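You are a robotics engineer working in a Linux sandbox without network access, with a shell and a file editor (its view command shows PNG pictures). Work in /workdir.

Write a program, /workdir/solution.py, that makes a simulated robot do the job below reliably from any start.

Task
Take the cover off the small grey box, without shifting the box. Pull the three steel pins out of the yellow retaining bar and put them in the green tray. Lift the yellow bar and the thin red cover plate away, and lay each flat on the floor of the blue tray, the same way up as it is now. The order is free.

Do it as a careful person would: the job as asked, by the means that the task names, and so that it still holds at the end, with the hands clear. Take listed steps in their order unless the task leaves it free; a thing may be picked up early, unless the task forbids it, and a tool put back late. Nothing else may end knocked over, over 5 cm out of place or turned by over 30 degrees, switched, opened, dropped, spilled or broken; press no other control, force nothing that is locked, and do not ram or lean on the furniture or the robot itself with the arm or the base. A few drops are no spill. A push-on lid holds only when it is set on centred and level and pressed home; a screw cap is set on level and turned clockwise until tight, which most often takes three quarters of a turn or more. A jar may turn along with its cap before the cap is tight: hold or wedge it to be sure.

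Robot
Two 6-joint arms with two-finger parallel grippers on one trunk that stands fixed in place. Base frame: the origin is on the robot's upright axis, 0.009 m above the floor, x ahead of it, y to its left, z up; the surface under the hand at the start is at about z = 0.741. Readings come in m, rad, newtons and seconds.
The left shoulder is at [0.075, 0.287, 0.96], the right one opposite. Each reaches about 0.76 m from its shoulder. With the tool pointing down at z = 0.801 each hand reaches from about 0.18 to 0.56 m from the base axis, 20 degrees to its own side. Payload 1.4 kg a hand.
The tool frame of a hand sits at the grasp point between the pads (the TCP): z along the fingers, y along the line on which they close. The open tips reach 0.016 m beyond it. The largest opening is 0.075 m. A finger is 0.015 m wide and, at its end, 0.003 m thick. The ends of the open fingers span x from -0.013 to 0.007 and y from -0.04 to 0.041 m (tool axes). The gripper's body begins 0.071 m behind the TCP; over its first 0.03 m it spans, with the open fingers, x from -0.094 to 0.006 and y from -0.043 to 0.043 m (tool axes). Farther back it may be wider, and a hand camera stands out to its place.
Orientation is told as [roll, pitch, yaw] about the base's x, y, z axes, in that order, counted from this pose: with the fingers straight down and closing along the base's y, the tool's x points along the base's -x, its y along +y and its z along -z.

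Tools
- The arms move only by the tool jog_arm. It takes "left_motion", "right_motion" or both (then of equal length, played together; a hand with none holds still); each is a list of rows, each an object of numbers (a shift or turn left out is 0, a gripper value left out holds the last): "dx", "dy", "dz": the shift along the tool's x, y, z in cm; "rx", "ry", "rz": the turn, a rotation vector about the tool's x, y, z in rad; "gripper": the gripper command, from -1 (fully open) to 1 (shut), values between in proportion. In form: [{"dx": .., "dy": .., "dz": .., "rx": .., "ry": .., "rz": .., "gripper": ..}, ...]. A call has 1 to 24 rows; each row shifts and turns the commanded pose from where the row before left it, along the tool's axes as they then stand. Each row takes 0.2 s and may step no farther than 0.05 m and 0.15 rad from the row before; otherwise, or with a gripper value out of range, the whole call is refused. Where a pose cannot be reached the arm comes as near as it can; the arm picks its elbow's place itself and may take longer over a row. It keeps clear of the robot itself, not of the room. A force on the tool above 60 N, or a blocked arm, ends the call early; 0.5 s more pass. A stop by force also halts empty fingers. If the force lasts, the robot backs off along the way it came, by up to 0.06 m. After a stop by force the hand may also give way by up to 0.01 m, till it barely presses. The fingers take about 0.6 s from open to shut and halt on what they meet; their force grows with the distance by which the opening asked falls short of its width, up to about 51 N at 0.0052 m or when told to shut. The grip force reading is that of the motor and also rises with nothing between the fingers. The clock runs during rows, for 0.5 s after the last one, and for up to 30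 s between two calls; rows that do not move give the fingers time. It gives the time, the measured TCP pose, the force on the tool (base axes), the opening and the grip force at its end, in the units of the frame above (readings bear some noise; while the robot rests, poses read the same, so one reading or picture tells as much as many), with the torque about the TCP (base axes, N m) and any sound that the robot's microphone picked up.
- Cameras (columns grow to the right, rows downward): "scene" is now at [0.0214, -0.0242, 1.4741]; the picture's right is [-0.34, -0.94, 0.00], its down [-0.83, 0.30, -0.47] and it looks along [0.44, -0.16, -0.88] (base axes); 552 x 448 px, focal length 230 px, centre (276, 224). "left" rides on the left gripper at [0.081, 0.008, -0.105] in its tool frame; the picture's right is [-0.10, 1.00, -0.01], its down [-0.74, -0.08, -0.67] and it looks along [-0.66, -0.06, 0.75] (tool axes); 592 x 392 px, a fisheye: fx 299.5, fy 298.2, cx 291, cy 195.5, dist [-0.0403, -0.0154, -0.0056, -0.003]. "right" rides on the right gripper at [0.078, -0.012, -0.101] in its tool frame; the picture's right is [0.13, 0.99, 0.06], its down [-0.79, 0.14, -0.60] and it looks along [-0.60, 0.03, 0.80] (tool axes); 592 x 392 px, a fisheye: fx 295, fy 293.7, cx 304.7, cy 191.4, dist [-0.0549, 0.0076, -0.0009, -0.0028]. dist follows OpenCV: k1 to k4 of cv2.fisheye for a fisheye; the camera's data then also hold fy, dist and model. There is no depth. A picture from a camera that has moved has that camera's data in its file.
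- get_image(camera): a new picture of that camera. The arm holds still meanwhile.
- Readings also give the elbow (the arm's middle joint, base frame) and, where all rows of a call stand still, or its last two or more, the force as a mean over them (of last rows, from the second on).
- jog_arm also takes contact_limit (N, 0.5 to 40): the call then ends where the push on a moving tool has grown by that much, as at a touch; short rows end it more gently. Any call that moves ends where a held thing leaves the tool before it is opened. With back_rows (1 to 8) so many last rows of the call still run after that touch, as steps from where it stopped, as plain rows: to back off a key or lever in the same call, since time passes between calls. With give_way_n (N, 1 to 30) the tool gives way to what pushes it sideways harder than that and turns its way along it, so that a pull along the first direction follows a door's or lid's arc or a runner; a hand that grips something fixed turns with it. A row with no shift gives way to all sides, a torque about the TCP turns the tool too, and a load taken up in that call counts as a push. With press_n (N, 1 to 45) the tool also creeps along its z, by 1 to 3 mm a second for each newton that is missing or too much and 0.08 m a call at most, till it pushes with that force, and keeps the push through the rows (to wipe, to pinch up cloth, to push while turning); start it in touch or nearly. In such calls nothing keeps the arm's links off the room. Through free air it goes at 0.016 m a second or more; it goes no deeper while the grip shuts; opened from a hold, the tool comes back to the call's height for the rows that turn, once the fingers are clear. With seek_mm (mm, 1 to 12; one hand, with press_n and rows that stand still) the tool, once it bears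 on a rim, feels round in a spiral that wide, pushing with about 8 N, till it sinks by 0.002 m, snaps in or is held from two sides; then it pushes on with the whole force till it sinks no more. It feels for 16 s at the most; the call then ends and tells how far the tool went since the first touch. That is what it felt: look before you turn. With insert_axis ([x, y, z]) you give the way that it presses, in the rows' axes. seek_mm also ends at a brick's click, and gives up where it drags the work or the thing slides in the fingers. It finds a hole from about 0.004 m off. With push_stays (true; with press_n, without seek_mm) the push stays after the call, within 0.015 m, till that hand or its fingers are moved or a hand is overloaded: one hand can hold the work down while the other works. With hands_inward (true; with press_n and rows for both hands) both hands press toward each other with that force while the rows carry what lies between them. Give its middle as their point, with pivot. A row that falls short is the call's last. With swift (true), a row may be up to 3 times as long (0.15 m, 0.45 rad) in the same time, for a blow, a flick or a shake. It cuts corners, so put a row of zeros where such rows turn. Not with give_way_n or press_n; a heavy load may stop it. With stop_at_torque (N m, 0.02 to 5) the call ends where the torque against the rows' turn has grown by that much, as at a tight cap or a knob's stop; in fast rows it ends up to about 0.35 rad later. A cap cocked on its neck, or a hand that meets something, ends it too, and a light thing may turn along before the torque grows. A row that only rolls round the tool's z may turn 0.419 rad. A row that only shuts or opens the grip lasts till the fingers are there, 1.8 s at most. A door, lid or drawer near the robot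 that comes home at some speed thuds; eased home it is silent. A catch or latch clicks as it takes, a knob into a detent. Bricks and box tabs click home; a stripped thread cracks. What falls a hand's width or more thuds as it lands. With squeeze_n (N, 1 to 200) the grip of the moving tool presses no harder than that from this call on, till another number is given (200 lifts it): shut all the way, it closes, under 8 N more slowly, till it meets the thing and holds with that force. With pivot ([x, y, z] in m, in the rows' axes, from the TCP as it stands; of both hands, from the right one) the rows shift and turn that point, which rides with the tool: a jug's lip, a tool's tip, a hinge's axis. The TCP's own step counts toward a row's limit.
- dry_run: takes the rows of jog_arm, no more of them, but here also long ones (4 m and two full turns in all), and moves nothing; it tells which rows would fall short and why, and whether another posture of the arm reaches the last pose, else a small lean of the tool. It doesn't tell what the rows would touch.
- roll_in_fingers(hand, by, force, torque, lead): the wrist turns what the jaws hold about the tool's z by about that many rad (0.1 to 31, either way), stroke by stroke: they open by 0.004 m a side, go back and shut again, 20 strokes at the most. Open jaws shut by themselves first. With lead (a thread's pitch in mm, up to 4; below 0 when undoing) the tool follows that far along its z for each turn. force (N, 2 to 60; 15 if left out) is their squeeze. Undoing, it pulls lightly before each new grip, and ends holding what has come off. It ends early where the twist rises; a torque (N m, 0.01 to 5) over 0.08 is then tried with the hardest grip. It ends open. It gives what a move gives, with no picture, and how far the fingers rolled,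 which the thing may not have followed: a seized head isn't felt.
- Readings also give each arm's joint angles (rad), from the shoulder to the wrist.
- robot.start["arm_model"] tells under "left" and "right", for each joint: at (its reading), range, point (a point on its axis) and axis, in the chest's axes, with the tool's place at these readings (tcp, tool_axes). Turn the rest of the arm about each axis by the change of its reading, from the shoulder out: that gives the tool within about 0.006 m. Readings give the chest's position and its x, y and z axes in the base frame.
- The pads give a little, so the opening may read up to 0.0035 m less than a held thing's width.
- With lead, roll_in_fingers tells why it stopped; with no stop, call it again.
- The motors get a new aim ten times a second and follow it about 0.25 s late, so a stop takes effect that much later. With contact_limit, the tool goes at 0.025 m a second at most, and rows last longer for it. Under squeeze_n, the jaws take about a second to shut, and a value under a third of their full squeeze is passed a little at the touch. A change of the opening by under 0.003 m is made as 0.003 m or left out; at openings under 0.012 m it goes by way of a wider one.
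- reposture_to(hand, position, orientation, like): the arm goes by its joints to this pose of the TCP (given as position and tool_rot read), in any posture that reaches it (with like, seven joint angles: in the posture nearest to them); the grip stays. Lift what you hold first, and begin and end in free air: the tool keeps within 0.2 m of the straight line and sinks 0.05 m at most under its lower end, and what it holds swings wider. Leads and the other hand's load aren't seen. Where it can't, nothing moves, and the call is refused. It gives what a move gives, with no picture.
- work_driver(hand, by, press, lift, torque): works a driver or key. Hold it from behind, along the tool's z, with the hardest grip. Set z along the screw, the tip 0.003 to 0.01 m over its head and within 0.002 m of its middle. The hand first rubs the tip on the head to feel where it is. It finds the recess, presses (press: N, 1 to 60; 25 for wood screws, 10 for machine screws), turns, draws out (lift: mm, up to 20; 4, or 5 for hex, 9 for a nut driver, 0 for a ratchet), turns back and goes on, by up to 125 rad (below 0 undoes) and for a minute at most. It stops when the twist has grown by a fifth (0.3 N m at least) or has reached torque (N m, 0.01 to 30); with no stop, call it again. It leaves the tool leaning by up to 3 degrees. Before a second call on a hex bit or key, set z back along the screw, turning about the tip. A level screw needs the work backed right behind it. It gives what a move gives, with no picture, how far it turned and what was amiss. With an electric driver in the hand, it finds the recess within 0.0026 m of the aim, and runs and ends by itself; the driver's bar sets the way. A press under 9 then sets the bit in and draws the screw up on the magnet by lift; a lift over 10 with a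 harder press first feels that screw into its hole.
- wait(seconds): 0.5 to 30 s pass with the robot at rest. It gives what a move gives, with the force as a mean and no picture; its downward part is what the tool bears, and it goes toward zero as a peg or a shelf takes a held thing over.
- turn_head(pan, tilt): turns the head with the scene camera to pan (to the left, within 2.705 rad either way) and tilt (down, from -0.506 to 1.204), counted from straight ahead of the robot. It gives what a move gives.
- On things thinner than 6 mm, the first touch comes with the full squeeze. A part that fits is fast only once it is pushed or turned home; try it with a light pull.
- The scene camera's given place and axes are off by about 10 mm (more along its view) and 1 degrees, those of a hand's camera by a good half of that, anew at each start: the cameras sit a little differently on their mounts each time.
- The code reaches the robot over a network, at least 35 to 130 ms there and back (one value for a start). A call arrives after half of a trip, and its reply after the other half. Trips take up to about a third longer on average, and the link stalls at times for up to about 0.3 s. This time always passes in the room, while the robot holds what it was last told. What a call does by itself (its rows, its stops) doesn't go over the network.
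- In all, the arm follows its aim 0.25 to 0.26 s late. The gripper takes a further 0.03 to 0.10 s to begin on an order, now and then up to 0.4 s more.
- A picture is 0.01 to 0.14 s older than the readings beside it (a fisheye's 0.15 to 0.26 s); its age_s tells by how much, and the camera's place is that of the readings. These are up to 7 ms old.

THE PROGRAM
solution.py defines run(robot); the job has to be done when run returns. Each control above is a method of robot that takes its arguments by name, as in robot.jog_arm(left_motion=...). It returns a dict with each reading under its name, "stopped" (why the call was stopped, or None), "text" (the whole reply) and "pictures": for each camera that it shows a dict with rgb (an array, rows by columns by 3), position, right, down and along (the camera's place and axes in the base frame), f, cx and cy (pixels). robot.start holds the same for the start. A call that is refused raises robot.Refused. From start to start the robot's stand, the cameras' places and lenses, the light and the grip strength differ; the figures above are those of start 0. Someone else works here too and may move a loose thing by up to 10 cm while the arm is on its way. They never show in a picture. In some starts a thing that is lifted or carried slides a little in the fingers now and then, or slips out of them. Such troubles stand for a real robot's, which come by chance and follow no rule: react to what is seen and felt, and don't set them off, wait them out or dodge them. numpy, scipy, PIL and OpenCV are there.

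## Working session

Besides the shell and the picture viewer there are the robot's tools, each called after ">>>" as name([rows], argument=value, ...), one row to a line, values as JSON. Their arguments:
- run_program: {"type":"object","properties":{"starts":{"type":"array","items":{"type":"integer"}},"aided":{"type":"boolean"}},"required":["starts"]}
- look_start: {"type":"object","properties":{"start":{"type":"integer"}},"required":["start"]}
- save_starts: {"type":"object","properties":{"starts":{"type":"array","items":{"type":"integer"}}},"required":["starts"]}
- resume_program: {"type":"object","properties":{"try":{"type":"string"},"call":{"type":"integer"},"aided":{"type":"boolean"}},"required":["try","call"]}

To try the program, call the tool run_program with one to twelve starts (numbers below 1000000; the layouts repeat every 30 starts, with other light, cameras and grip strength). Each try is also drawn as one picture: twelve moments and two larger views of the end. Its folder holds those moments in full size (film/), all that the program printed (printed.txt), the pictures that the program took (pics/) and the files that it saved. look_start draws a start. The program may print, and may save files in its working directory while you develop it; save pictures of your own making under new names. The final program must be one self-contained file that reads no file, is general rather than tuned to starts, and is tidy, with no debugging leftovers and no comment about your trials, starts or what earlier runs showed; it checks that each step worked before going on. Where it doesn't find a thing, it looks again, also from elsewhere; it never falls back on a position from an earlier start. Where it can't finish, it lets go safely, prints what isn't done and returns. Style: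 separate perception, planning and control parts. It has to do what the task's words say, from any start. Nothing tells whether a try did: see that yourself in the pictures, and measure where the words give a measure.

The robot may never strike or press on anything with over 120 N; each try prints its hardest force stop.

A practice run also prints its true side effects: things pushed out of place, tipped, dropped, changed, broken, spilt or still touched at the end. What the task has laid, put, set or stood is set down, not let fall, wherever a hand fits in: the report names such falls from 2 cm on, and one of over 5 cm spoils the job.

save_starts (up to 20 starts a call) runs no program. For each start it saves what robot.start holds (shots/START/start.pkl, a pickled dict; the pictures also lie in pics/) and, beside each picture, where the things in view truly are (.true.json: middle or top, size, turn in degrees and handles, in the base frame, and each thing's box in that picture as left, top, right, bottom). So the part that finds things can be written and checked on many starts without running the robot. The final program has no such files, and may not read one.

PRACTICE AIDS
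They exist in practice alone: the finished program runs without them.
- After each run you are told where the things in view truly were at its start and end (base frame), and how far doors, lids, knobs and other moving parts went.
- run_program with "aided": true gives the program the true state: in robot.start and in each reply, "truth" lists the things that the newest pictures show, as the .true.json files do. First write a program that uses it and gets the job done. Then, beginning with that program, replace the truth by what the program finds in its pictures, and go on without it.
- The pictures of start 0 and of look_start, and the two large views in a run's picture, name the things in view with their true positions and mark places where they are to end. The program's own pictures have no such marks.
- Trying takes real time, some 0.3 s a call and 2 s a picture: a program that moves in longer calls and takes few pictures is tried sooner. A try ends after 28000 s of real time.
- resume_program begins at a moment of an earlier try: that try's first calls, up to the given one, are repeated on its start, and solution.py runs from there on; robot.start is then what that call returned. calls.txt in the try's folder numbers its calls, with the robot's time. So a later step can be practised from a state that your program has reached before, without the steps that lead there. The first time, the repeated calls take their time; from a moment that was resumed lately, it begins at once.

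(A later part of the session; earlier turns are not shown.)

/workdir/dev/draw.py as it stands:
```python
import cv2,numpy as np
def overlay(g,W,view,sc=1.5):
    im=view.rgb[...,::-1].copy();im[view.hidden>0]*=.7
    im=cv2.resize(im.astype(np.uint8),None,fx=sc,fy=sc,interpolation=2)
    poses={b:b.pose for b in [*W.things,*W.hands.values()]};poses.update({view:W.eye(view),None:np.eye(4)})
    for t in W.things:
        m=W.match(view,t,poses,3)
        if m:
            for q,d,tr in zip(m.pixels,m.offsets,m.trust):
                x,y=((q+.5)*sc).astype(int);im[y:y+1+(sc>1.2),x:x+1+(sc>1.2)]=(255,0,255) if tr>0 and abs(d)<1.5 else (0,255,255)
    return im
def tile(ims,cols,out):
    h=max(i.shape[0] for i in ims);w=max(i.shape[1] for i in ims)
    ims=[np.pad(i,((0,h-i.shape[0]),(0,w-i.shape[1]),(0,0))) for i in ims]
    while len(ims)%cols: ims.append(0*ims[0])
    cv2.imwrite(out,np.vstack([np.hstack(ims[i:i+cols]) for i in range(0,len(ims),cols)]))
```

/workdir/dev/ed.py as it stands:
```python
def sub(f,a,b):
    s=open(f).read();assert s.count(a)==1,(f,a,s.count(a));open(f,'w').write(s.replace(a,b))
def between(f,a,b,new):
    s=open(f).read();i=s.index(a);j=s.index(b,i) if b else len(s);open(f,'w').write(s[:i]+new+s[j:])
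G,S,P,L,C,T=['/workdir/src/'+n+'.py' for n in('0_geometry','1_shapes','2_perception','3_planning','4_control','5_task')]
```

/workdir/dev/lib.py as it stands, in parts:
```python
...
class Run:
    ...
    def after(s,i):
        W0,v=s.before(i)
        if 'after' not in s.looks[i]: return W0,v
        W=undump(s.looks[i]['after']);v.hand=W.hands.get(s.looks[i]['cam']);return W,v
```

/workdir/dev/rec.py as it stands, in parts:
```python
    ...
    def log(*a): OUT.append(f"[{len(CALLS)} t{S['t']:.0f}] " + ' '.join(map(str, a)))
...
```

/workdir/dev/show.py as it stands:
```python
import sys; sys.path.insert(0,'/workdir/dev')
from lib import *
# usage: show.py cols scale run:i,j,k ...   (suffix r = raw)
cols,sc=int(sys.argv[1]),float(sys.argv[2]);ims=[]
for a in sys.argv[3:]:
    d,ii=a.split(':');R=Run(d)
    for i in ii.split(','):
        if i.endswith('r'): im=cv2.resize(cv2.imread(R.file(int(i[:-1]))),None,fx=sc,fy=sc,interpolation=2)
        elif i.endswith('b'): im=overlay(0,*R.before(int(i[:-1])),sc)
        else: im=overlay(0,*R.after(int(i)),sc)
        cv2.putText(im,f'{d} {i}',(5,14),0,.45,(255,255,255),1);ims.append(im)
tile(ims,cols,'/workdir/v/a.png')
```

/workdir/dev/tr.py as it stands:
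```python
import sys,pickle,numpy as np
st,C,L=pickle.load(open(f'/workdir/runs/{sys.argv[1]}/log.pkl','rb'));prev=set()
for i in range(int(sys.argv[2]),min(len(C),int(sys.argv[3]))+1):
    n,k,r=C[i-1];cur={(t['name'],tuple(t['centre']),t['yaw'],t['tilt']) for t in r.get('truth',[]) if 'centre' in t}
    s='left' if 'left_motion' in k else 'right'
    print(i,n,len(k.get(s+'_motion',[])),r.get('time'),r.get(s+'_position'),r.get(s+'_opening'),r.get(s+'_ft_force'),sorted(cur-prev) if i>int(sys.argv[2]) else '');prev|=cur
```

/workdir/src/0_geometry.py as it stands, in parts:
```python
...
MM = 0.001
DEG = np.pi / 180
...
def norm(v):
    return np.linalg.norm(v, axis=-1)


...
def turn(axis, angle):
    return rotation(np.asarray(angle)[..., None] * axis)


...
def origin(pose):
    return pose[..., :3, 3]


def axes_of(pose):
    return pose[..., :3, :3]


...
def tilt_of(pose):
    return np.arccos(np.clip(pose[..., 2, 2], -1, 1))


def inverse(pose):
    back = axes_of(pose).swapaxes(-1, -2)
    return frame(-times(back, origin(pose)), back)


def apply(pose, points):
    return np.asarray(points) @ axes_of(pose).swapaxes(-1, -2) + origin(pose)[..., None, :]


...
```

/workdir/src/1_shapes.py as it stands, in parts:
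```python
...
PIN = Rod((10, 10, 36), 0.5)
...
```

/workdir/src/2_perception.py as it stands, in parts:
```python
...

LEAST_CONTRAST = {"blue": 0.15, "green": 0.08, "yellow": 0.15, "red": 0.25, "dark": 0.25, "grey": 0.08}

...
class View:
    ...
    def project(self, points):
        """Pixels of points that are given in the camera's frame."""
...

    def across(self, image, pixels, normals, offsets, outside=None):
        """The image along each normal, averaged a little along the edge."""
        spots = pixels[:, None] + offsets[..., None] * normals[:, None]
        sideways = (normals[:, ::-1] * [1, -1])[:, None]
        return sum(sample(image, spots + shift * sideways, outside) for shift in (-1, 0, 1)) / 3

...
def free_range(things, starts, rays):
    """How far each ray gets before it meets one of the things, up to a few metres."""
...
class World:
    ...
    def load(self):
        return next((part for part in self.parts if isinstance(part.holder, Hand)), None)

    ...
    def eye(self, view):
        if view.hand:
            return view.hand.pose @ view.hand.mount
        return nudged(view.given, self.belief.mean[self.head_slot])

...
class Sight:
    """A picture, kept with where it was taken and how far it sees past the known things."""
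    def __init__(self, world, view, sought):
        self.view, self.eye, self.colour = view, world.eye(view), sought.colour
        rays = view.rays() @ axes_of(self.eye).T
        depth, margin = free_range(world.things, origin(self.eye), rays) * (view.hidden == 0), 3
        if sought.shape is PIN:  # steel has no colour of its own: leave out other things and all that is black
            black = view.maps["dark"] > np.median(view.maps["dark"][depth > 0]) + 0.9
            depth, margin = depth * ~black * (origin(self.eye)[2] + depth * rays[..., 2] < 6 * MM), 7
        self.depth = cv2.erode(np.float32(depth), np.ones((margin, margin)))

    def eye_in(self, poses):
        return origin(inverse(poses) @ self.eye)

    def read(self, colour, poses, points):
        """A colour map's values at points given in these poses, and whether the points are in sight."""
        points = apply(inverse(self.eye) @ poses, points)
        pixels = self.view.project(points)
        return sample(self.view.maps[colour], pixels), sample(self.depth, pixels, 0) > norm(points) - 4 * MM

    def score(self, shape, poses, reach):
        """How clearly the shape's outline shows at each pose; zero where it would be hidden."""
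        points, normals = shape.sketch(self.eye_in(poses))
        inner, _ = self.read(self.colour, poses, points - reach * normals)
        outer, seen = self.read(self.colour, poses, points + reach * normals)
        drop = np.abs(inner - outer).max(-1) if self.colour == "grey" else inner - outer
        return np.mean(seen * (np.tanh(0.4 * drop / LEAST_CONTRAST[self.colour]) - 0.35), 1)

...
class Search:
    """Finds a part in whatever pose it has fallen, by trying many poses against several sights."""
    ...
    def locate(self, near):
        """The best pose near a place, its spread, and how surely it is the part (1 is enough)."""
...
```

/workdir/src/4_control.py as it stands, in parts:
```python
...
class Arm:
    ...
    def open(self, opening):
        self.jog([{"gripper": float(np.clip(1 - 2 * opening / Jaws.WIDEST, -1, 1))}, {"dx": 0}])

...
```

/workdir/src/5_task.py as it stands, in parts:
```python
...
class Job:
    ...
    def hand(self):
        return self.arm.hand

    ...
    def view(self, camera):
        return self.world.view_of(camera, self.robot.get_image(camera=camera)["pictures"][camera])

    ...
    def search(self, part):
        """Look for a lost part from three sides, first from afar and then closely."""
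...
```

```bash
cd /workdir && sed -n 22,42p runs/019_start48/log.txt | cut -c1-200; OMP_NUM_THREADS=1 python3 dev/show.py 3 1.0 019_start48:15,17,18,19,21,23; python3 dev/tr.py 019_start48 66 100 | cut -c1-200
```

```text
[65 t112] LOCATE pin 1 [427.3 -16.7   5. ] yaw 7 tilt 90 sure 1.1 cpu 2.3 []
[65 t112] plan_pick pin 1 right cost 3.24 w 10/18 lean 0/0 head 97/133 grip [ 0.  13.5 -3.9] spot [-32.    0.   -3.5] yaw -0 tilt 0 q3 1.20/1.20 cpu 0.1
[70 t128] look 17 ['pick', 'approach', 'look']  | gre:1.00/49 blu:0.96/25 gre:0.95/109 red:1.00/56 yel:1.00/133 pin1:0.47/36 pin2:0.83/52 pin3:0.88/82
[73 t132] look 18 ['pick', 'approach', 'look']  | gre:1.00/39 blu:0.95/22 gre:0.96/117 red:1.00/62 yel:0.98/117 pin1:0.80/25 pin2:0.83/41 pin3:0.86/90
[84 t146] look 19 ['pick', 'approach', 'look']  | gre:1.00/38 blu:0.91/22 gre:0.96/117 red:1.00/62 yel:0.97/117 pin1:0.52/27 pin2:0.79/43 pin3:0.89/90
[95 t161] look 20 ['pick', 'approach', 'look']  | gre:1.00/37 blu:0.95/22 gre:0.93/117 red:1.00/62 yel:0.97/116 pin1:0.68/25 pin2:0.86/42 pin3:0.90/90
[106 t175] look 21 ['pick', 'approach', 'look']  | gre:1.00/37 blu:0.95/22 gre:0.93/117 red:1.00/62 yel:0.97/116 pin1:0.68/25 pin2:0.84/43 pin3:0.90/90
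[117 t190] look 22 ['pick', 'approach', 'look']  | gre:1.00/37 blu:0.95/22 gre:0.95/117 red:1.00/62 yel:0.97/115 pin1:0.56/25 pin2:0.85/41 pin3:0.86/90
[128 t204] look 23 ['pick', 'approach', 'look']  | gre:1.00/36 blu:0.91/22 gre:0.93/117 red:1.00/62 yel:0.97/113 pin1:0.61/23 pin2:0.90/40 pin3:0.87/90
[138 t219] PRINT Trouble: the fingers did not get round the pin 1
[145 t232] plan_pick pin 1 right cost 5.02 w 10/18 lean 0/0 head 97/133 grip [-0.  13.5 -6.9] spot [-32.    0.   -3.5] yaw -0 tilt 0 q3 1.16/1.21 cpu 0.1
[149 t242] SHIFTED hand 67 287
[149 t242] SHIFTED ['yellow bar'] 67 188
[149 t242] look 24 ['pick', 'approach', 'look'] MISSING green tray pin 1 | gre:0.37/30 blu:- gre:0.45/137 red:0.87/63 yel:0.91/116 pin1:0.00/43 pin2:- pin3:0.97/66
[162 t261] look 25 ['pick', 'approach', 'look'] MISSING pin 1 | gre:0.00/6 blu:0.56/16 gre:0.49/131 red:1.00/64 yel:1.00/113 pin1:0.24/41 pin2:0.86/7 pin3:0.90/90
[173 t276] look 26 ['pick', 'approach', 'look']  | gre:0.11/19 blu:0.65/17 gre:0.40/121 red:1.00/66 yel:0.99/107 pin1:0.60/30 pin2:0.91/11 pin3:0.89/95
[180 t285] look 27 ['pick', 'approach', 'look'] MISSING green tray grey box pin 1 | gre:0.17/24 blu:0.81/16 gre:0.31/121 red:1.00/65 yel:0.97/112 pin1:0.39/28 pin2:0.93/14 pin3:0.87/93
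[180 t285] PRINT Trouble: the green tray does not show where it was
[189 t303] SHIFTED ['green tray'] 212 383
[189 t303] look 28 ['confirm', 'look_at', 'look'] MISSING blue tray red plate pin 1 | gre:1.00/172 blu:0.00/38 gre:0.44/78 red:0.16/31 yel:0.98/119 pin1:0.33/60 pin2:0.91/35 pin3:0.67/42
[192 t311] SHIFTED hand 207 270
66 jog_arm 2 119.8 [0.4205, 0.0005, 0.8659] 0.0174 [-1.8, 0.1, -1.7] 
67 jog_arm 24 125.2 [0.4325, -0.0019, 0.81] 0.0174 [0.3, 0.0, 1.5] []
68 jog_arm 5 126.8 [0.4321, -0.0037, 0.7873] 0.0174 [-0.5, -1.6, -1.1] []
69 wait 0 127.8 [0.4323, -0.0038, 0.7874] 0.0174 [1.2, 1.2, -0.3] []
70 get_image 0 None None None None []
71 jog_arm 10 130.7 [0.4355, -0.0023, 0.7726] 0.0174 [-3.1, -2.8, 0.9] [('dowel pin', (0.43, -0.025, 0.747), -173.0, 90)]
72 wait 0 131.7 [0.4355, -0.0024, 0.7725] 0.0174 [-3.2, -2.2, 0.8] []
73 get_image 0 None None None None []
74 jog_arm 6 133.7 [0.4353, -0.0014, 0.7722] 0.0174 [-4.0, -2.5, 2.8] []
75 wait 0 134.8 [0.4355, -0.0016, 0.7722] 0.0174 [-1.6, -1.1, 2.2] []
76 jog_arm 6 136.6 [0.436, -0.0021, 0.7721] 0.0174 [0.0, 0.9, 4.0] []
77 wait 0 137.6 [0.4361, -0.0021, 0.7722] 0.0174 [1.6, 1.1, 3.7] []
78 jog_arm 6 139.4 [0.4361, -0.0024, 0.7723] 0.0174 [0.0, -0.2, 2.6] []
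79 wait 0 140.5 [0.436, -0.0024, 0.7722] 0.0174 [0.4, 0.3, 3.0] []
80 jog_arm 6 142.2 [0.4356, -0.002, 0.7719] 0.0174 [-3.1, -2.2, 3.8] []
81 wait 0 143.3 [0.4355, -0.0019, 0.7719] 0.0174 [-2.1, -1.4, 3.3] []
82 jog_arm 6 145.1 [0.4355, -0.0017, 0.7719] 0.0174 [-0.5, -0.8, 3.5] []
83 wait 0 146.2 [0.4353, -0.0019, 0.7716] 0.0174 [-1.4, -1.1, 4.5] []
84 get_image 0 None None None None []
85 jog_arm 6 148.2 [0.4354, -0.0023, 0.7713] 0.0174 [-4.7, -4.1, 4.7] []
86 wait 0 149.2 [0.4354, -0.0023, 0.7712] 0.0174 [-4.4, -4.0, 4.7] []
87 jog_arm 6 151.0 [0.4357, -0.0026, 0.7713] 0.0174 [-2.9, -1.3, 3.9] []
88 wait 0 152.1 [0.4355, -0.0023, 0.7714] 0.0174 [-2.2, -1.5, 4.6] []
89 jog_arm 6 153.8 [0.4353, -0.0019, 0.771] 0.0174 [-4.8, -3.1, 5.1] []
90 wait 0 154.9 [0.4354, -0.0019, 0.7711] 0.0174 [-3.9, -2.8, 5.6] []
91 jog_arm 6 156.7 [0.4357, -0.0021, 0.7712] 0.0174 [0.4, 1.3, 6.1] []
92 wait 0 157.8 [0.4357, -0.0021, 0.7712] 0.0174 [0.5, 1.6, 6.8] []
93 jog_arm 6 159.5 [0.4357, -0.0022, 0.7714] 0.0174 [2.9, 2.3, 5.7] [('dowel pin', (0.43, -0.025, 0.747), -172.0, 90)]
94 wait 0 160.6 [0.4357, -0.0022, 0.7713] 0.0174 [2.4, 2.9, 6.0] []
95 get_image 0 None None None None []
96 jog_arm 6 162.6 [0.4359, -0.0025, 0.7708] 0.0174 [-2.2, -1.4, 5.3] []
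97 wait 0 163.7 [0.4358, -0.0025, 0.7707] 0.0174 [-2.0, -1.6, 6.1] []
98 jog_arm 6 165.4 [0.436, -0.0024, 0.7709] 0.0174 [0.1, 1.0, 5.4] []
99 wait 0 166.5 [0.4359, -0.0023, 0.7707] 0.0174 [-0.2, 0.8, 6.6] []
100 jog_arm 6 168.3 [0.4356, -0.002, 0.7708] 0.0174 [1.3, 1.2, 6.4] [('dowel pin', (0.43, -0.026, 0.747), -172.0, 90)]
```

View /workdir/v/a.png

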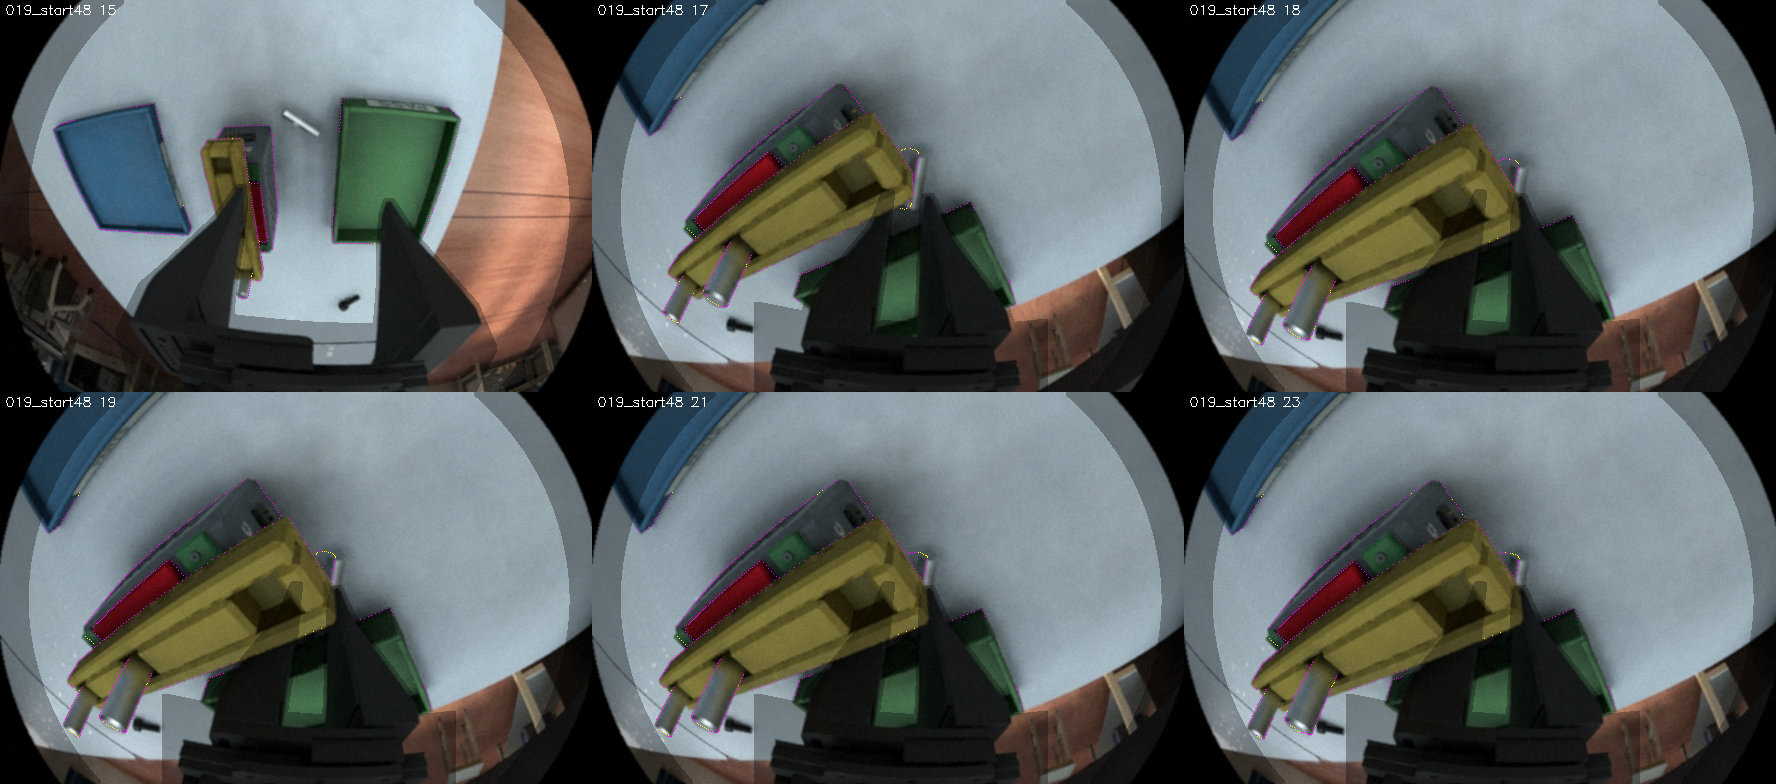

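```bash
cd /workdir && cat > dev/pins.py <<'E'
import sys; sys.path.insert(0,'/workdir/dev')
from lib import *
import re
def cases(pats):
    out=[]
    for d in sorted(sum([glob.glob('/workdir/runs/'+p+'*') for p in pats],[])):
        if not os.path.exists(d+'/log.txt'): continue
        L=open(d+'/log.txt').read().split('\n');R=None
        for k,l in enumerate(L):
            if 'LOCATE pin' in l:
                R=R or Run(d);ii=[int(re.search(r'look (\d+)',x).group(1)) for x in L[:k] if '] look ' in x][-3:]
                out.append((R,ii,int(l.split('LOCATE pin ')[1][0])-1))
    return out
def truth(R,ii,W):
    pins=[];ref={}
    for i in ii:
        for t in R.looks[i]['truth']:
            if 'centre' not in t: continue
            if t['name']=='dowel pin': pins.append((np.array(t['centre']),t.get('tilt'),t.get('yaw')))
    for l in R.looks[:ii[-1]+1]:
        for t in l['truth']:
            if 'centre' in t: ref[t['name']]=np.array(t['centre'])
    off=origin(W.box.pose)-ref['controller module']
    known=[origin(p.pose) for p in W.pins if p.known]
    lost=[(c+off,t,y) for c,t,y in pins if all(norm(c+off-k)>0.012 for k in known)]
    return lost,(ref['cap screw']+off if 'cap screw' in ref else None)
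if __name__=='__main__':
    D=[]
    for R,ii,n in cases(sys.argv[1:]):
        A=[R.after(i) for i in ii];W=A[-1][0]
        # where the three optical axes meet the table ~ searched place
        lost,screw=truth(R,ii,W)
        ps=[]
        for w,v in A:
            h=v.hand.pose;e=origin(w.eye(v));r=axes_of(h)@turn(-Y,28*DEG)@Z;ps.append(e-r*e[2]/r[2])
        D.append(dict(d=R.d,ii=ii,n=n,lost=lost[:1],screw=screw,near=np.mean(ps,0)))
        print(os.path.basename(R.d),ii,n,(D[-1]['near']*1e3).round(),[((c*1e3).round(),t) for c,t,y in lost[:1]])
    pickle.dump(D,open('/workdir/dev/pins.pkl','wb'))
E
OMP_NUM_THREADS=1 python3 dev/pins.py 018 019 | awk '{print}' | cut -c1-120 | awk 'NR%4==1'; python3 -c "
import pickle;print(len(pickle.load(open('/workdir/dev/pins.pkl','rb'))))"
```

```text
018_start42 [36, 37, 38] 2 [551.  15.   0.] [(array([559.,  32.,  86.]), 0)]
018_start42 [48, 49, 50] 2 [ 536. -117.   -0.] [(array([559.,  32.,  86.]), 0)]
018_start42 [60, 61, 62] 2 [433.  42.   0.] [(array([559.,  32.,  86.]), 0)]
019_start43 [14, 15, 16] 0 [555. -96.   0.] [(array([432., -19.,  18.]), 0)]
019_start43 [26, 27, 28] 0 [337.  68.   0.] [(array([432., -19.,  18.]), 0)]
019_start43 [38, 39, 40] 0 [557. -97.   0.] [(array([432., -19.,  18.]), 0)]
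019_start43 [50, 51, 52] 0 [324.  -6.   0.] [(array([432., -19.,  18.]), 0)]
019_start43 [62, 63, 64] 0 [597.  10.  -0.] [(array([432., -19.,  18.]), 0)]
019_start43 [88, 89, 90] 2 [473. 206.   0.] [(array([444.,  52.,  18.]), 0)]
019_start44 [77, 78, 79] 0 [414.  66.   0.] [(array([372.,  38.,  22.]), 0)]
019_start45 [30, 31, 32] 2 [491. -29.   0.] [(array([471., -44.,  18.]), 0)]
019_start45 [42, 43, 44] 2 [298. -72.   0.] [(array([471., -44.,  18.]), 0)]
019_start46 [14, 15, 16] 0 [480.  38.  -0.] [(array([438.,   7.,  18.]), 0)]
019_start46 [26, 27, 28] 0 [ 452. -105.    0.] [(array([438.,   7.,  18.]), 0)]
019_start46 [38, 39, 40] 0 [451.  20.  -0.] [(array([438.,   7.,  18.]), 0)]
019_start46 [50, 51, 52] 0 [352.  84.   0.] [(array([437.,   7.,  18.]), 0)]
019_start46 [62, 63, 64] 0 [478.  37.   0.] [(array([437.,   8.,  18.]), 0)]
019_start46 [87, 88, 89] 2 [362.  61.  -0.] [(array([467.,  48.,  18.]), 0)]
019_start47 [11, 12, 13] 0 [392.  63.   0.] [(array([381.,  50.,  22.]), 0)]
019_start47 [36, 37, 38] 2 [347.  10.  -0.] [(array([459.,  -2.,  82.]), 0)]
019_start47 [48, 49, 50] 2 [620.  27.   0.] [(array([459.,  -2.,  82.]), 0)]
019_start47 [60, 61, 62] 2 [348.  11.   0.] [(array([459.,  -2.,  82.]), 0)]
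019_start47 [72, 73, 74] 2 [617.  26.   0.] [(array([459.,  -2.,  82.]), 0)]
019_start48 [56, 57, 58] 2 [440.  23.   0.] [(array([448.,  14.,   4.]), 90)]
019_start48 [102, 103, 104] 0 [403. 101.   0.] [(array([365.,  69.,   8.]), 90)]
98
```

```bash
cd /workdir && cat > dev/pin2.py <<'E'
import sys; sys.path.insert(0,'/workdir/dev')
from lib import *
D=pickle.load(open('/workdir/dev/pins.pkl','rb'))
ims=[]
for k in map(int,sys.argv[1:]):
    c=D[k];R=Run(c['d'])
    for i in c['ii']:
        W,v=R.after(i)
        lv=v.maps['grey']
        bg=np.log(cv2.medianBlur(np.uint8(cv2.GaussianBlur(v.rgb,(0,0),0.7).round()),45)+15.0)
        d=lv-bg;m=d.mean(2,keepdims=True)
        odd=np.abs(m[...,0])+3*norm(d-m)
        s=Sight(W,v,W.pins[0])
        im=np.uint8(np.clip(np.dstack([np.abs(m[...,0]),odd,3*norm(d-m)])*600,0,255)*(0.25+0.75*(s.depth>0))[...,None])
        ims.append(im)
tile(ims,3,'/workdir/v/a.png')
E
python3 - <<'E'
import pickle,os,numpy as np
D=pickle.load(open('/workdir/dev/pins.pkl','rb'))
for k,c in enumerate(D):
    if c['lost'] and np.abs(c['lost'][0][0]-c['near'])[:2].max()<0.07: print(k,os.path.basename(c['d'])[-2:],(c['lost'][0][0]*1e3).round(),end='; ')
E
OMP_NUM_THREADS=1 python3 dev/pin2.py 11 48 90
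```

```text
0 42 [559.  32.  86.]; 7 42 [559.  32.  86.]; 11 43 [432. -19.  18.]; 21 43 [432. -19.  18.]; 30 43 [444.  52.  18.]; 34 44 [372.  38.  22.]; 35 44 [372.  38.  22.]; 36 44 [372.  38.  22.]; 37 44 [372.  38.  22.]; 38 45 [388. -56.  22.]; 39 45 [388. -56.  22.]; 40 45 [471. -44.  18.]; 41 45 [471. -44.  18.]; 47 46 [438.   7.  18.]; 48 46 [438.   7.  18.]; 53 46 [438.   7.  18.]; 55 46 [437.   7.  18.]; 56 46 [438.   7.  18.]; 57 46 [437.   7.  18.]; 62 46 [437.   8.  18.]; 64 46 [437.   8.  18.]; 65 46 [467.  48.  18.]; 66 46 [467.  48.  18.]; 69 46 [467.  48.  18.]; 71 46 [467.  48.  18.]; 72 47 [381.  50.  22.]; 73 47 [382.  50.  22.]; 74 47 [459.  -2.  82.]; 81 47 [459.  -2.  82.]; 82 47 [459.  -2.  82.]; 89 47 [459.  -2.  82.]; 90 48 [426. -18.   4.]; 91 48 [426. -19.   4.]; 92 48 [448.  14.   4.]; 93 48 [448.  14.   4.]; 94 48 [425.  80.   8.]; 95 48 [425.  80.   8.]; 96 48 [365.  69.   8.]; 97 48 [365.  69.   8.]; 
```

View /workdir/v/a.png

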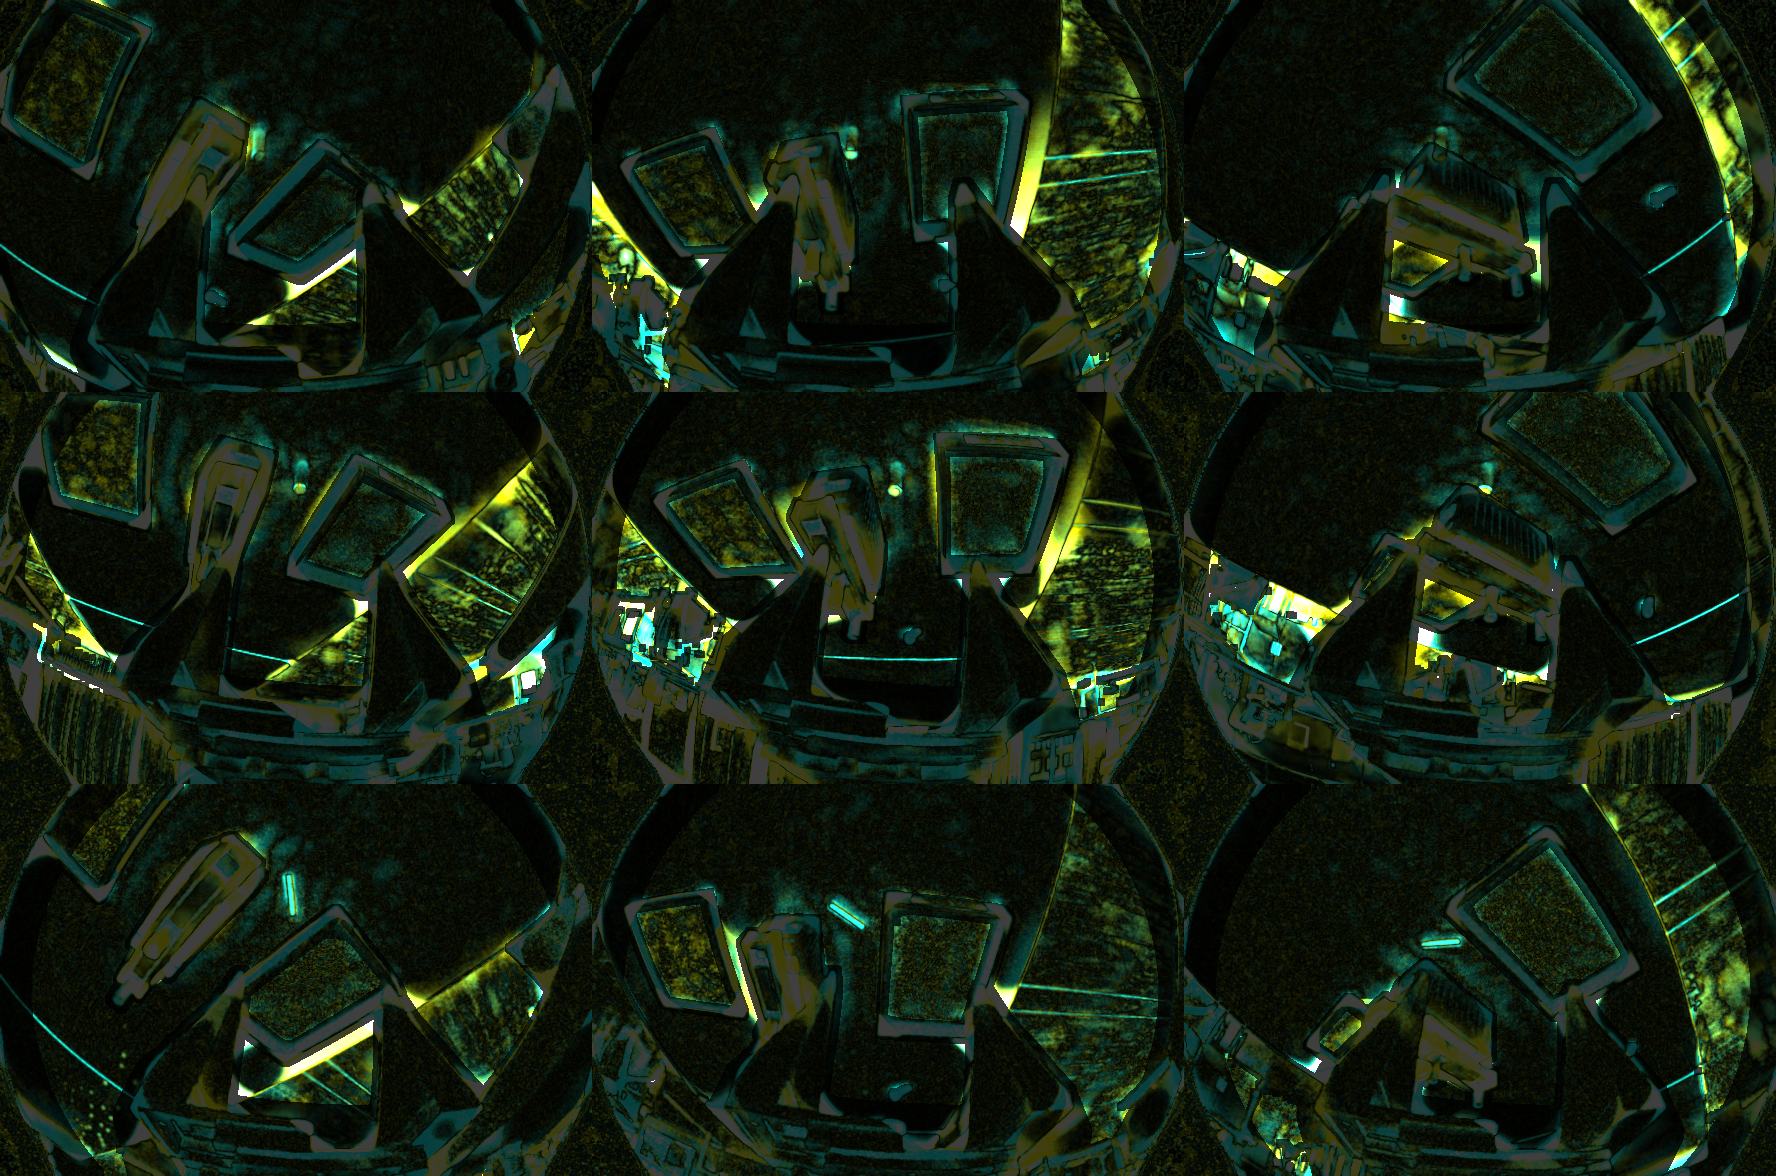

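```bash
cd /workdir && cp -r src src_bak1 && python3 - <<'E'
import sys; sys.path.insert(0,'dev')
from ed import *
sub(P,'''LEAST_CONTRAST = {"blue": 0.15, "green": 0.08, "yellow": 0.15, "red": 0.25, "dark": 0.25, "grey": 0.08}''',
'''LEAST_CONTRAST = {"blue": 0.15, "green": 0.08, "yellow": 0.15, "red": 0.25, "dark": 0.25, "grey": 0.08, "steel": 0.03}''')
sub(P,'''    def across(self, image''','''    def map_steel(self, bare):
        """Steel stands out from what is round it and from the bare table, yet is neither coloured nor black."""
        off_table = self.maps["grey"] - np.median(self.maps["grey"][bare], 0)
        off_surroundings = self.maps["grey"] - np.log(cv2.medianBlur(np.uint8(self.rgb), 45) + np.float32(15))
        odd = np.minimum(*(np.abs(off.mean(2)) + 5 * off.std(2) for off in (off_table, off_surroundings)))
        near_black = cv2.erode(cv2.blur(off_table.max(2), (5, 5)), np.ones((21, 21))) < -1
        self.maps["steel"] = cv2.GaussianBlur(np.minimum(odd, 0.3) * (off_table.std(2) < 0.17) * ~near_black, (0, 0), 1)

    def across(self, image''')
between(P,"        self.view, self.eye, self.colour = view","    def eye_in",'''        self.view, self.eye, self.colour = view, world.eye(view), "steel" if sought.shape is PIN else sought.colour
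        rays = view.rays() @ axes_of(self.eye).T
        depth = free_range(world.things, origin(self.eye), rays) * (view.hidden == 0)
        if sought.shape is PIN:  # it shows only against the table or a tray's floor
            depth *= origin(self.eye)[2] + depth * rays[..., 2] < 6 * MM
            view.map_steel(depth > 1)
        self.depth = cv2.erode(np.float32(depth), np.ones((3, 3)))

''')
sub(P,'''        drop = np.abs(inner - outer).max(-1) if self.colour == "grey" else inner - outer
        return np.mean(seen * (np.tanh(0.4 * drop / LEAST''','''        return np.mean(seen * (np.tanh(0.4 * (inner - outer) / LEAST''')
E
cat > dev/pin2.py <<'E'
import sys; sys.path.insert(0,'/workdir/dev')
from lib import *
D=pickle.load(open('/workdir/dev/pins.pkl','rb'))
ims=[]
for k in map(int,sys.argv[1:]):
    c=D[k];R=Run(c['d'])
    for i in c['ii']:
        W,v=R.after(i)
        s=Sight(W,v,W.pins[0]);o=v.maps['steel']
        im=np.uint8(np.clip(np.dstack([o+0.1*(s.depth==0),o,o])*800,0,255)*(0.5+0.5*(s.depth>0))[...,None])
        p=v.project(apply(inverse(W.eye(v)),c['lost'][0][0][None]))[0].astype(int)+100
        for x in (np.uint8(v.rgb[...,::-1]),im):
            x=cv2.copyMakeBorder(x,100,100,100,100,0);ims.append(cv2.resize(x[p[1]-50:p[1]+50,p[0]-50:p[0]+50],None,fx=1.5,fy=1.5))
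tile(ims,12,'/workdir/v/a.png')
E
OMP_NUM_THREADS=1 python3 dev/pin2.py 11 30 34 35 38 40 48 65 66 73 91 93 95 97
```

```text
(no output)
```

View /workdir/v/a.png

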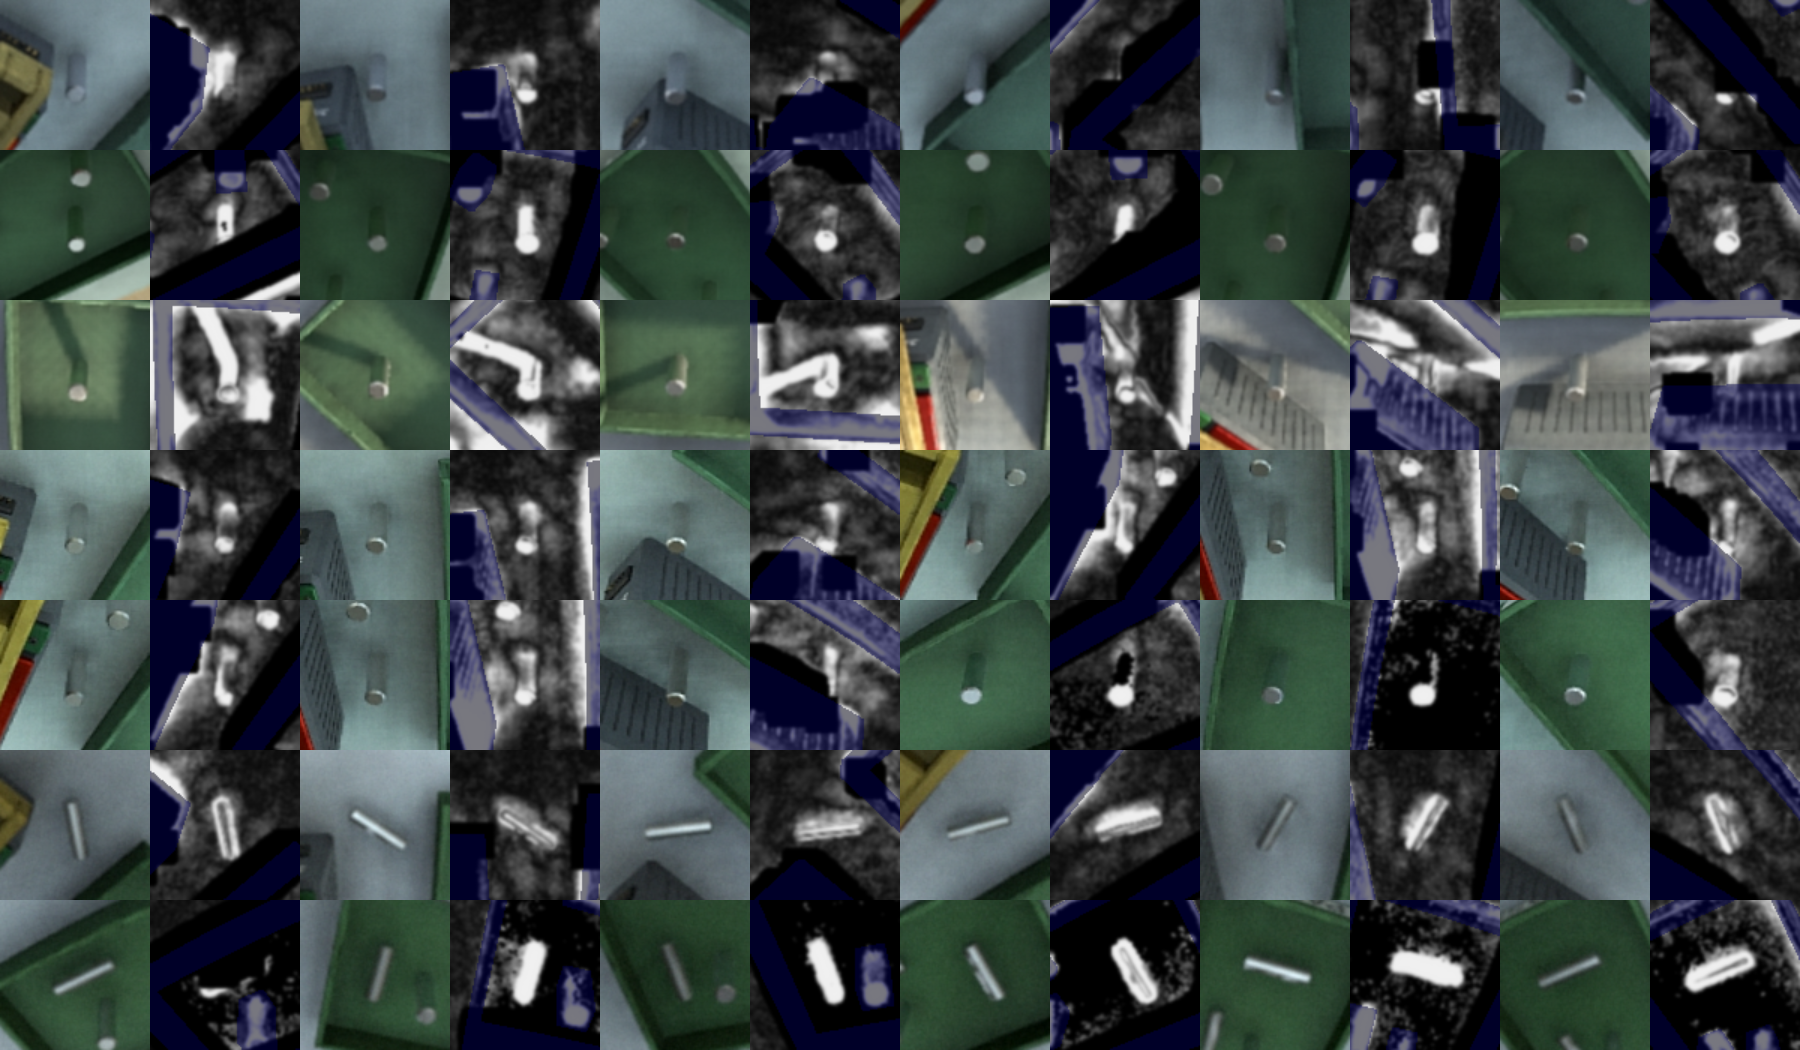

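```bash
cd /workdir && python3 - <<'E'
import sys; sys.path.insert(0,'dev')
from ed import *
between(P,"        near_black = ","    def across",'''        black = cv2.erode(np.uint8(bare & (off_table.max(2) < -0.9)), np.ones((4, 4)))
        other = (cv2.dilate(black, np.ones((21, 21))) > 0) | bare & (off_table.std(2) > 0.12)
        self.maps["steel"] = cv2.GaussianBlur(np.minimum(odd, 0.3) * ~other, (0, 0), 1)

''')
E
cat > dev/pin3.py <<'E'
import sys; sys.path.insert(0,'/workdir/dev')
from lib import *
from multiprocessing import Pool
D=pickle.load(open('/workdir/dev/pins.pkl','rb'))
if len(sys.argv)>1: exec(sys.argv[1])
def one(k):
    c=D[k];R=Run(c['d']);S=[]
    for i in c['ii']:
        W,v=R.after(i);S.append(Sight(W,v,W.pins[c['n']]))
    p,_,s=Search(W,W.pins[c['n']],S).locate(c['near'])
    lost,_=truth(R,c['ii'],W)
    e=min([norm(origin(p)-x[0]) for x in lost] or [1])
    inside=bool(c['lost']) and np.abs(c['lost'][0][0]-c['near'])[:2].max()<0.07 and c['lost'][0][0][2]<0.05
    return k,inside,e,s,origin(p),tilt_of(p)
from pins import truth
with Pool(2) as P: res=P.map(one,range(len(D)))
print('TRUE ',' '.join(f'{k}:{s:.1f}({e*1e3:.0f})' for k,i,e,s,p,t in res if e<0.008))
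print('MISS ',' '.join(f'{k}:{s:.1f}{(p*1e3).round()}' for k,i,e,s,p,t in res if e>=0.008 and i))
print('FALSE',' '.join(f'{k}:{s:.1f}{(p*1e3).round()}' for k,i,e,s,p,t in sorted(res,key=lambda r:-r[3]) if e>=0.008 and not i)[:600])
E
time OMP_NUM_THREADS=1 python3 dev/pin3.py
```

```text
TRUE  26:0.8(2) 34:1.8(1) 35:1.8(1) 36:1.8(1) 37:1.8(2) 40:0.7(4) 47:1.2(0) 48:1.3(1) 53:1.2(1) 55:1.1(1) 56:1.3(1) 57:1.1(1) 62:0.9(0) 64:1.2(1) 65:0.9(1) 66:0.8(1) 69:1.0(0) 72:1.9(2) 73:1.9(2) 90:1.5(1) 91:1.5(1) 92:1.7(3) 93:1.5(4) 94:1.5(5) 95:1.6(4) 96:1.7(6) 97:1.3(6)
MISS  11:1.1[ 517. -130.    9.] 21:0.9[ 517. -110.    5.] 30:0.9[410.  26.   5.] 38:1.7[393. -75.   9.] 39:1.7[392. -75.   9.] 41:0.8[ 405. -104.    5.] 71:0.9[382.  18.   5.]
FALSE 33:1.6[427. 277.   5.] 5:1.3[661. -43.   9.] 18:1.2[ 630. -204.    9.] 27:1.2[ 643. -186.    9.] 88:1.2[605. -30.   9.] 42:1.1[489. 115.   5.] 86:1.1[ 494. -139.    5.] 19:1.1[620. -12.   9.] 4:1.1[ 533. -134.    5.] 87:1.1[ 595. -223.    9.] 77:1.1[248.  85.   5.] 28:1.1[621. -11.   9.] 84:1.1[357.   9.   5.] 78:1.1[ 493. -139.    5.] 3:1.1[399.  14.   5.] 8:1.1[399.  14.   5.] 76:1.1[357.   9.   5.] 70:1.1[ 534. -109.    5.] 85:1.1[358.   9.   5.] 43:1.0[296.  63.   5.] 63:1.0[733. -59.   5.] 54:1.0[733. -60.   5.] 79:1.0[ 493. -119.    9.] 81:1.0[605. -30.   9.] 15:1.0[317.  44.   5.] 29:1.
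real	3m10.582s
user	5m51.614s
sys	0m5.206s
```

```bash
cd /workdir && python3 - <<'E'
import sys; sys.path.insert(0,'dev')
from ed import *
sub(P,'''        return np.mean(seen * (np.tanh(0.4''','''        if shape is PIN:  # it has to show on both sides, unlike the shade along a wall
            opposite, also_seen = self.read(self.colour, poses, -points - reach * normals)
            outer, seen = np.maximum(outer, opposite), seen & also_seen
        return np.mean(seen * (np.tanh(0.4''')
E
time OMP_NUM_THREADS=1 python3 dev/pin3.py
```

```text
TRUE  26:0.3(3) 34:1.4(1) 35:1.4(1) 36:1.3(1) 37:1.5(1) 47:0.5(0) 48:0.7(1) 53:0.7(1) 55:0.5(1) 56:0.9(1) 57:0.7(1) 62:0.4(1) 64:0.7(1) 72:1.8(1) 73:1.7(1) 90:0.7(2) 91:0.9(1) 92:0.7(4) 94:0.9(4) 95:1.0(5) 96:1.3(6) 97:0.8(6)
MISS  11:0.5[533. -90.  19.] 21:0.5[525. -98.  19.] 30:0.4[369.   5.   9.] 38:1.6[392. -75.   9.] 39:1.6[392. -74.   9.] 40:0.3[602. -30.   9.] 41:0.4[435.  18.   9.] 65:0.3[585. -16.  19.] 66:0.4[580. -21.  19.] 69:0.4[578. -24.  19.] 71:0.5[545. -68.  19.] 93:0.5[561. -64.  19.]
FALSE 33:1.6[426. 277.   5.] 5:0.9[646. -29.   9.] 19:0.8[619. -12.   9.] 6:0.8[864. 230.   5.] 27:0.7[ 629. -203.    9.] 4:0.7[ 640. -213.    9.] 77:0.7[250.  87.   5.] 86:0.7[ 597. -219.    9.] 18:0.6[ 629. -202.    9.] 87:0.6[ 595. -221.    9.] 49:0.6[359.  32.  30.] 78:0.6[ 597. -219.    9.] 80:0.6[605. -34.   9.] 28:0.6[620. -12.   9.] 89:0.6[608. -36.   9.] 58:0.6[358.  32.  30.] 20:0.6[ 630. -202.    9.] 12:0.6[ 634. -197.    9.] 29:0.6[ 634. -197.    9.] 88:0.6[604. -32.   9.] 0:0.5[553. -96.  19.] 63:0.5[635.   7.   9.] 45:0.5[372. -97.   9.] 54:0.5[634.   6.   9.] 31:0.5[352. 110.  30.] 79
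real	3m36.418s
user	6m42.203s
sys	0m3.550s
```

```bash
cd /workdir && python3 - <<'E'
import sys; sys.path.insert(0,'dev')
from ed import *
between(P,"        if shape is PIN:  # it has to show on both","        return np.mean(seen * (np.tanh(0.4",'''        if shape is PIN:  # unlike a seam or the shade along a wall, it ends
            outer = np.maximum(outer, self.read(self.colour, poses, PIN.half * Z * [[-1.6], [1.6]])[0].max(1, keepdims=True))
''')
E
time OMP_NUM_THREADS=1 python3 dev/pin3.py
```

```text
TRUE  34:1.2(1) 35:0.9(1) 72:1.1(1) 73:1.2(1) 90:1.4(2) 91:1.5(1) 92:1.7(4) 93:1.4(4) 94:1.5(5) 95:1.6(4) 96:1.7(6) 97:1.3(6)
MISS  11:0.9[ 518. -130.    9.] 21:0.6[ 516. -110.    9.] 30:0.4[383.   4.   9.] 36:0.6[365. -25.   9.] 37:0.9[508. -18.  65.] 38:0.5[ 337. -100.    9.] 39:0.6[403. -95.   9.] 40:0.4[ 412. -105.    5.] 41:0.5[427. -95.   5.] 47:0.5[397.  19.   5.] 48:0.5[401.  17.   5.] 53:0.6[402.  17.   5.] 55:0.6[402.  17.   5.] 56:0.6[400.  18.   5.] 57:0.6[401.  17.   5.] 62:0.6[402.  18.   5.] 64:0.6[402.  17.   5.] 65:0.5[381.  21.   9.] 66:0.5[482. 124.   9.] 69:0.5[481. 124.   9.] 71:0.6[402.  18.   5.]
FALSE 33:1.2[404. 165.   5.] 42:1.1[489. 115.   5.] 87:1.0[ 494. -139.    5.] 27:1.0[ 520. -130.    5.] 79:1.0[ 574. -222.    5.] 15:0.8[318.  44.   5.] 25:0.8[319.  44.   9.] 20:0.8[ 521. -130.    5.] 28:0.8[603.  -8.   5.] 5:0.7[638. -29.   9.] 18:0.7[611. -14.   9.] 24:0.7[318.  44.   5.] 31:0.6[405. 165.   5.] 19:0.6[708. -98.   9.] 4:0.6[630. -23.   5.] 78:0.6[ 577. -227.    5.] 88:0.6[598. -33.   9.] 23:0.6[404. 165.   5.] 63:0.6[610.  13.   9.] 16:0.6[454. -19.   5.] 80:0.6[597. -34.   9.] 26:0.6[ 516. -112.    5.] 43:0.6[ 338. -100.    9.] 17:0.6[ 516. -111.    9.] 86:0.6[ 586. -221.    9.] 
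real	3m13.434s
user	5m57.982s
sys	0m4.525s
```

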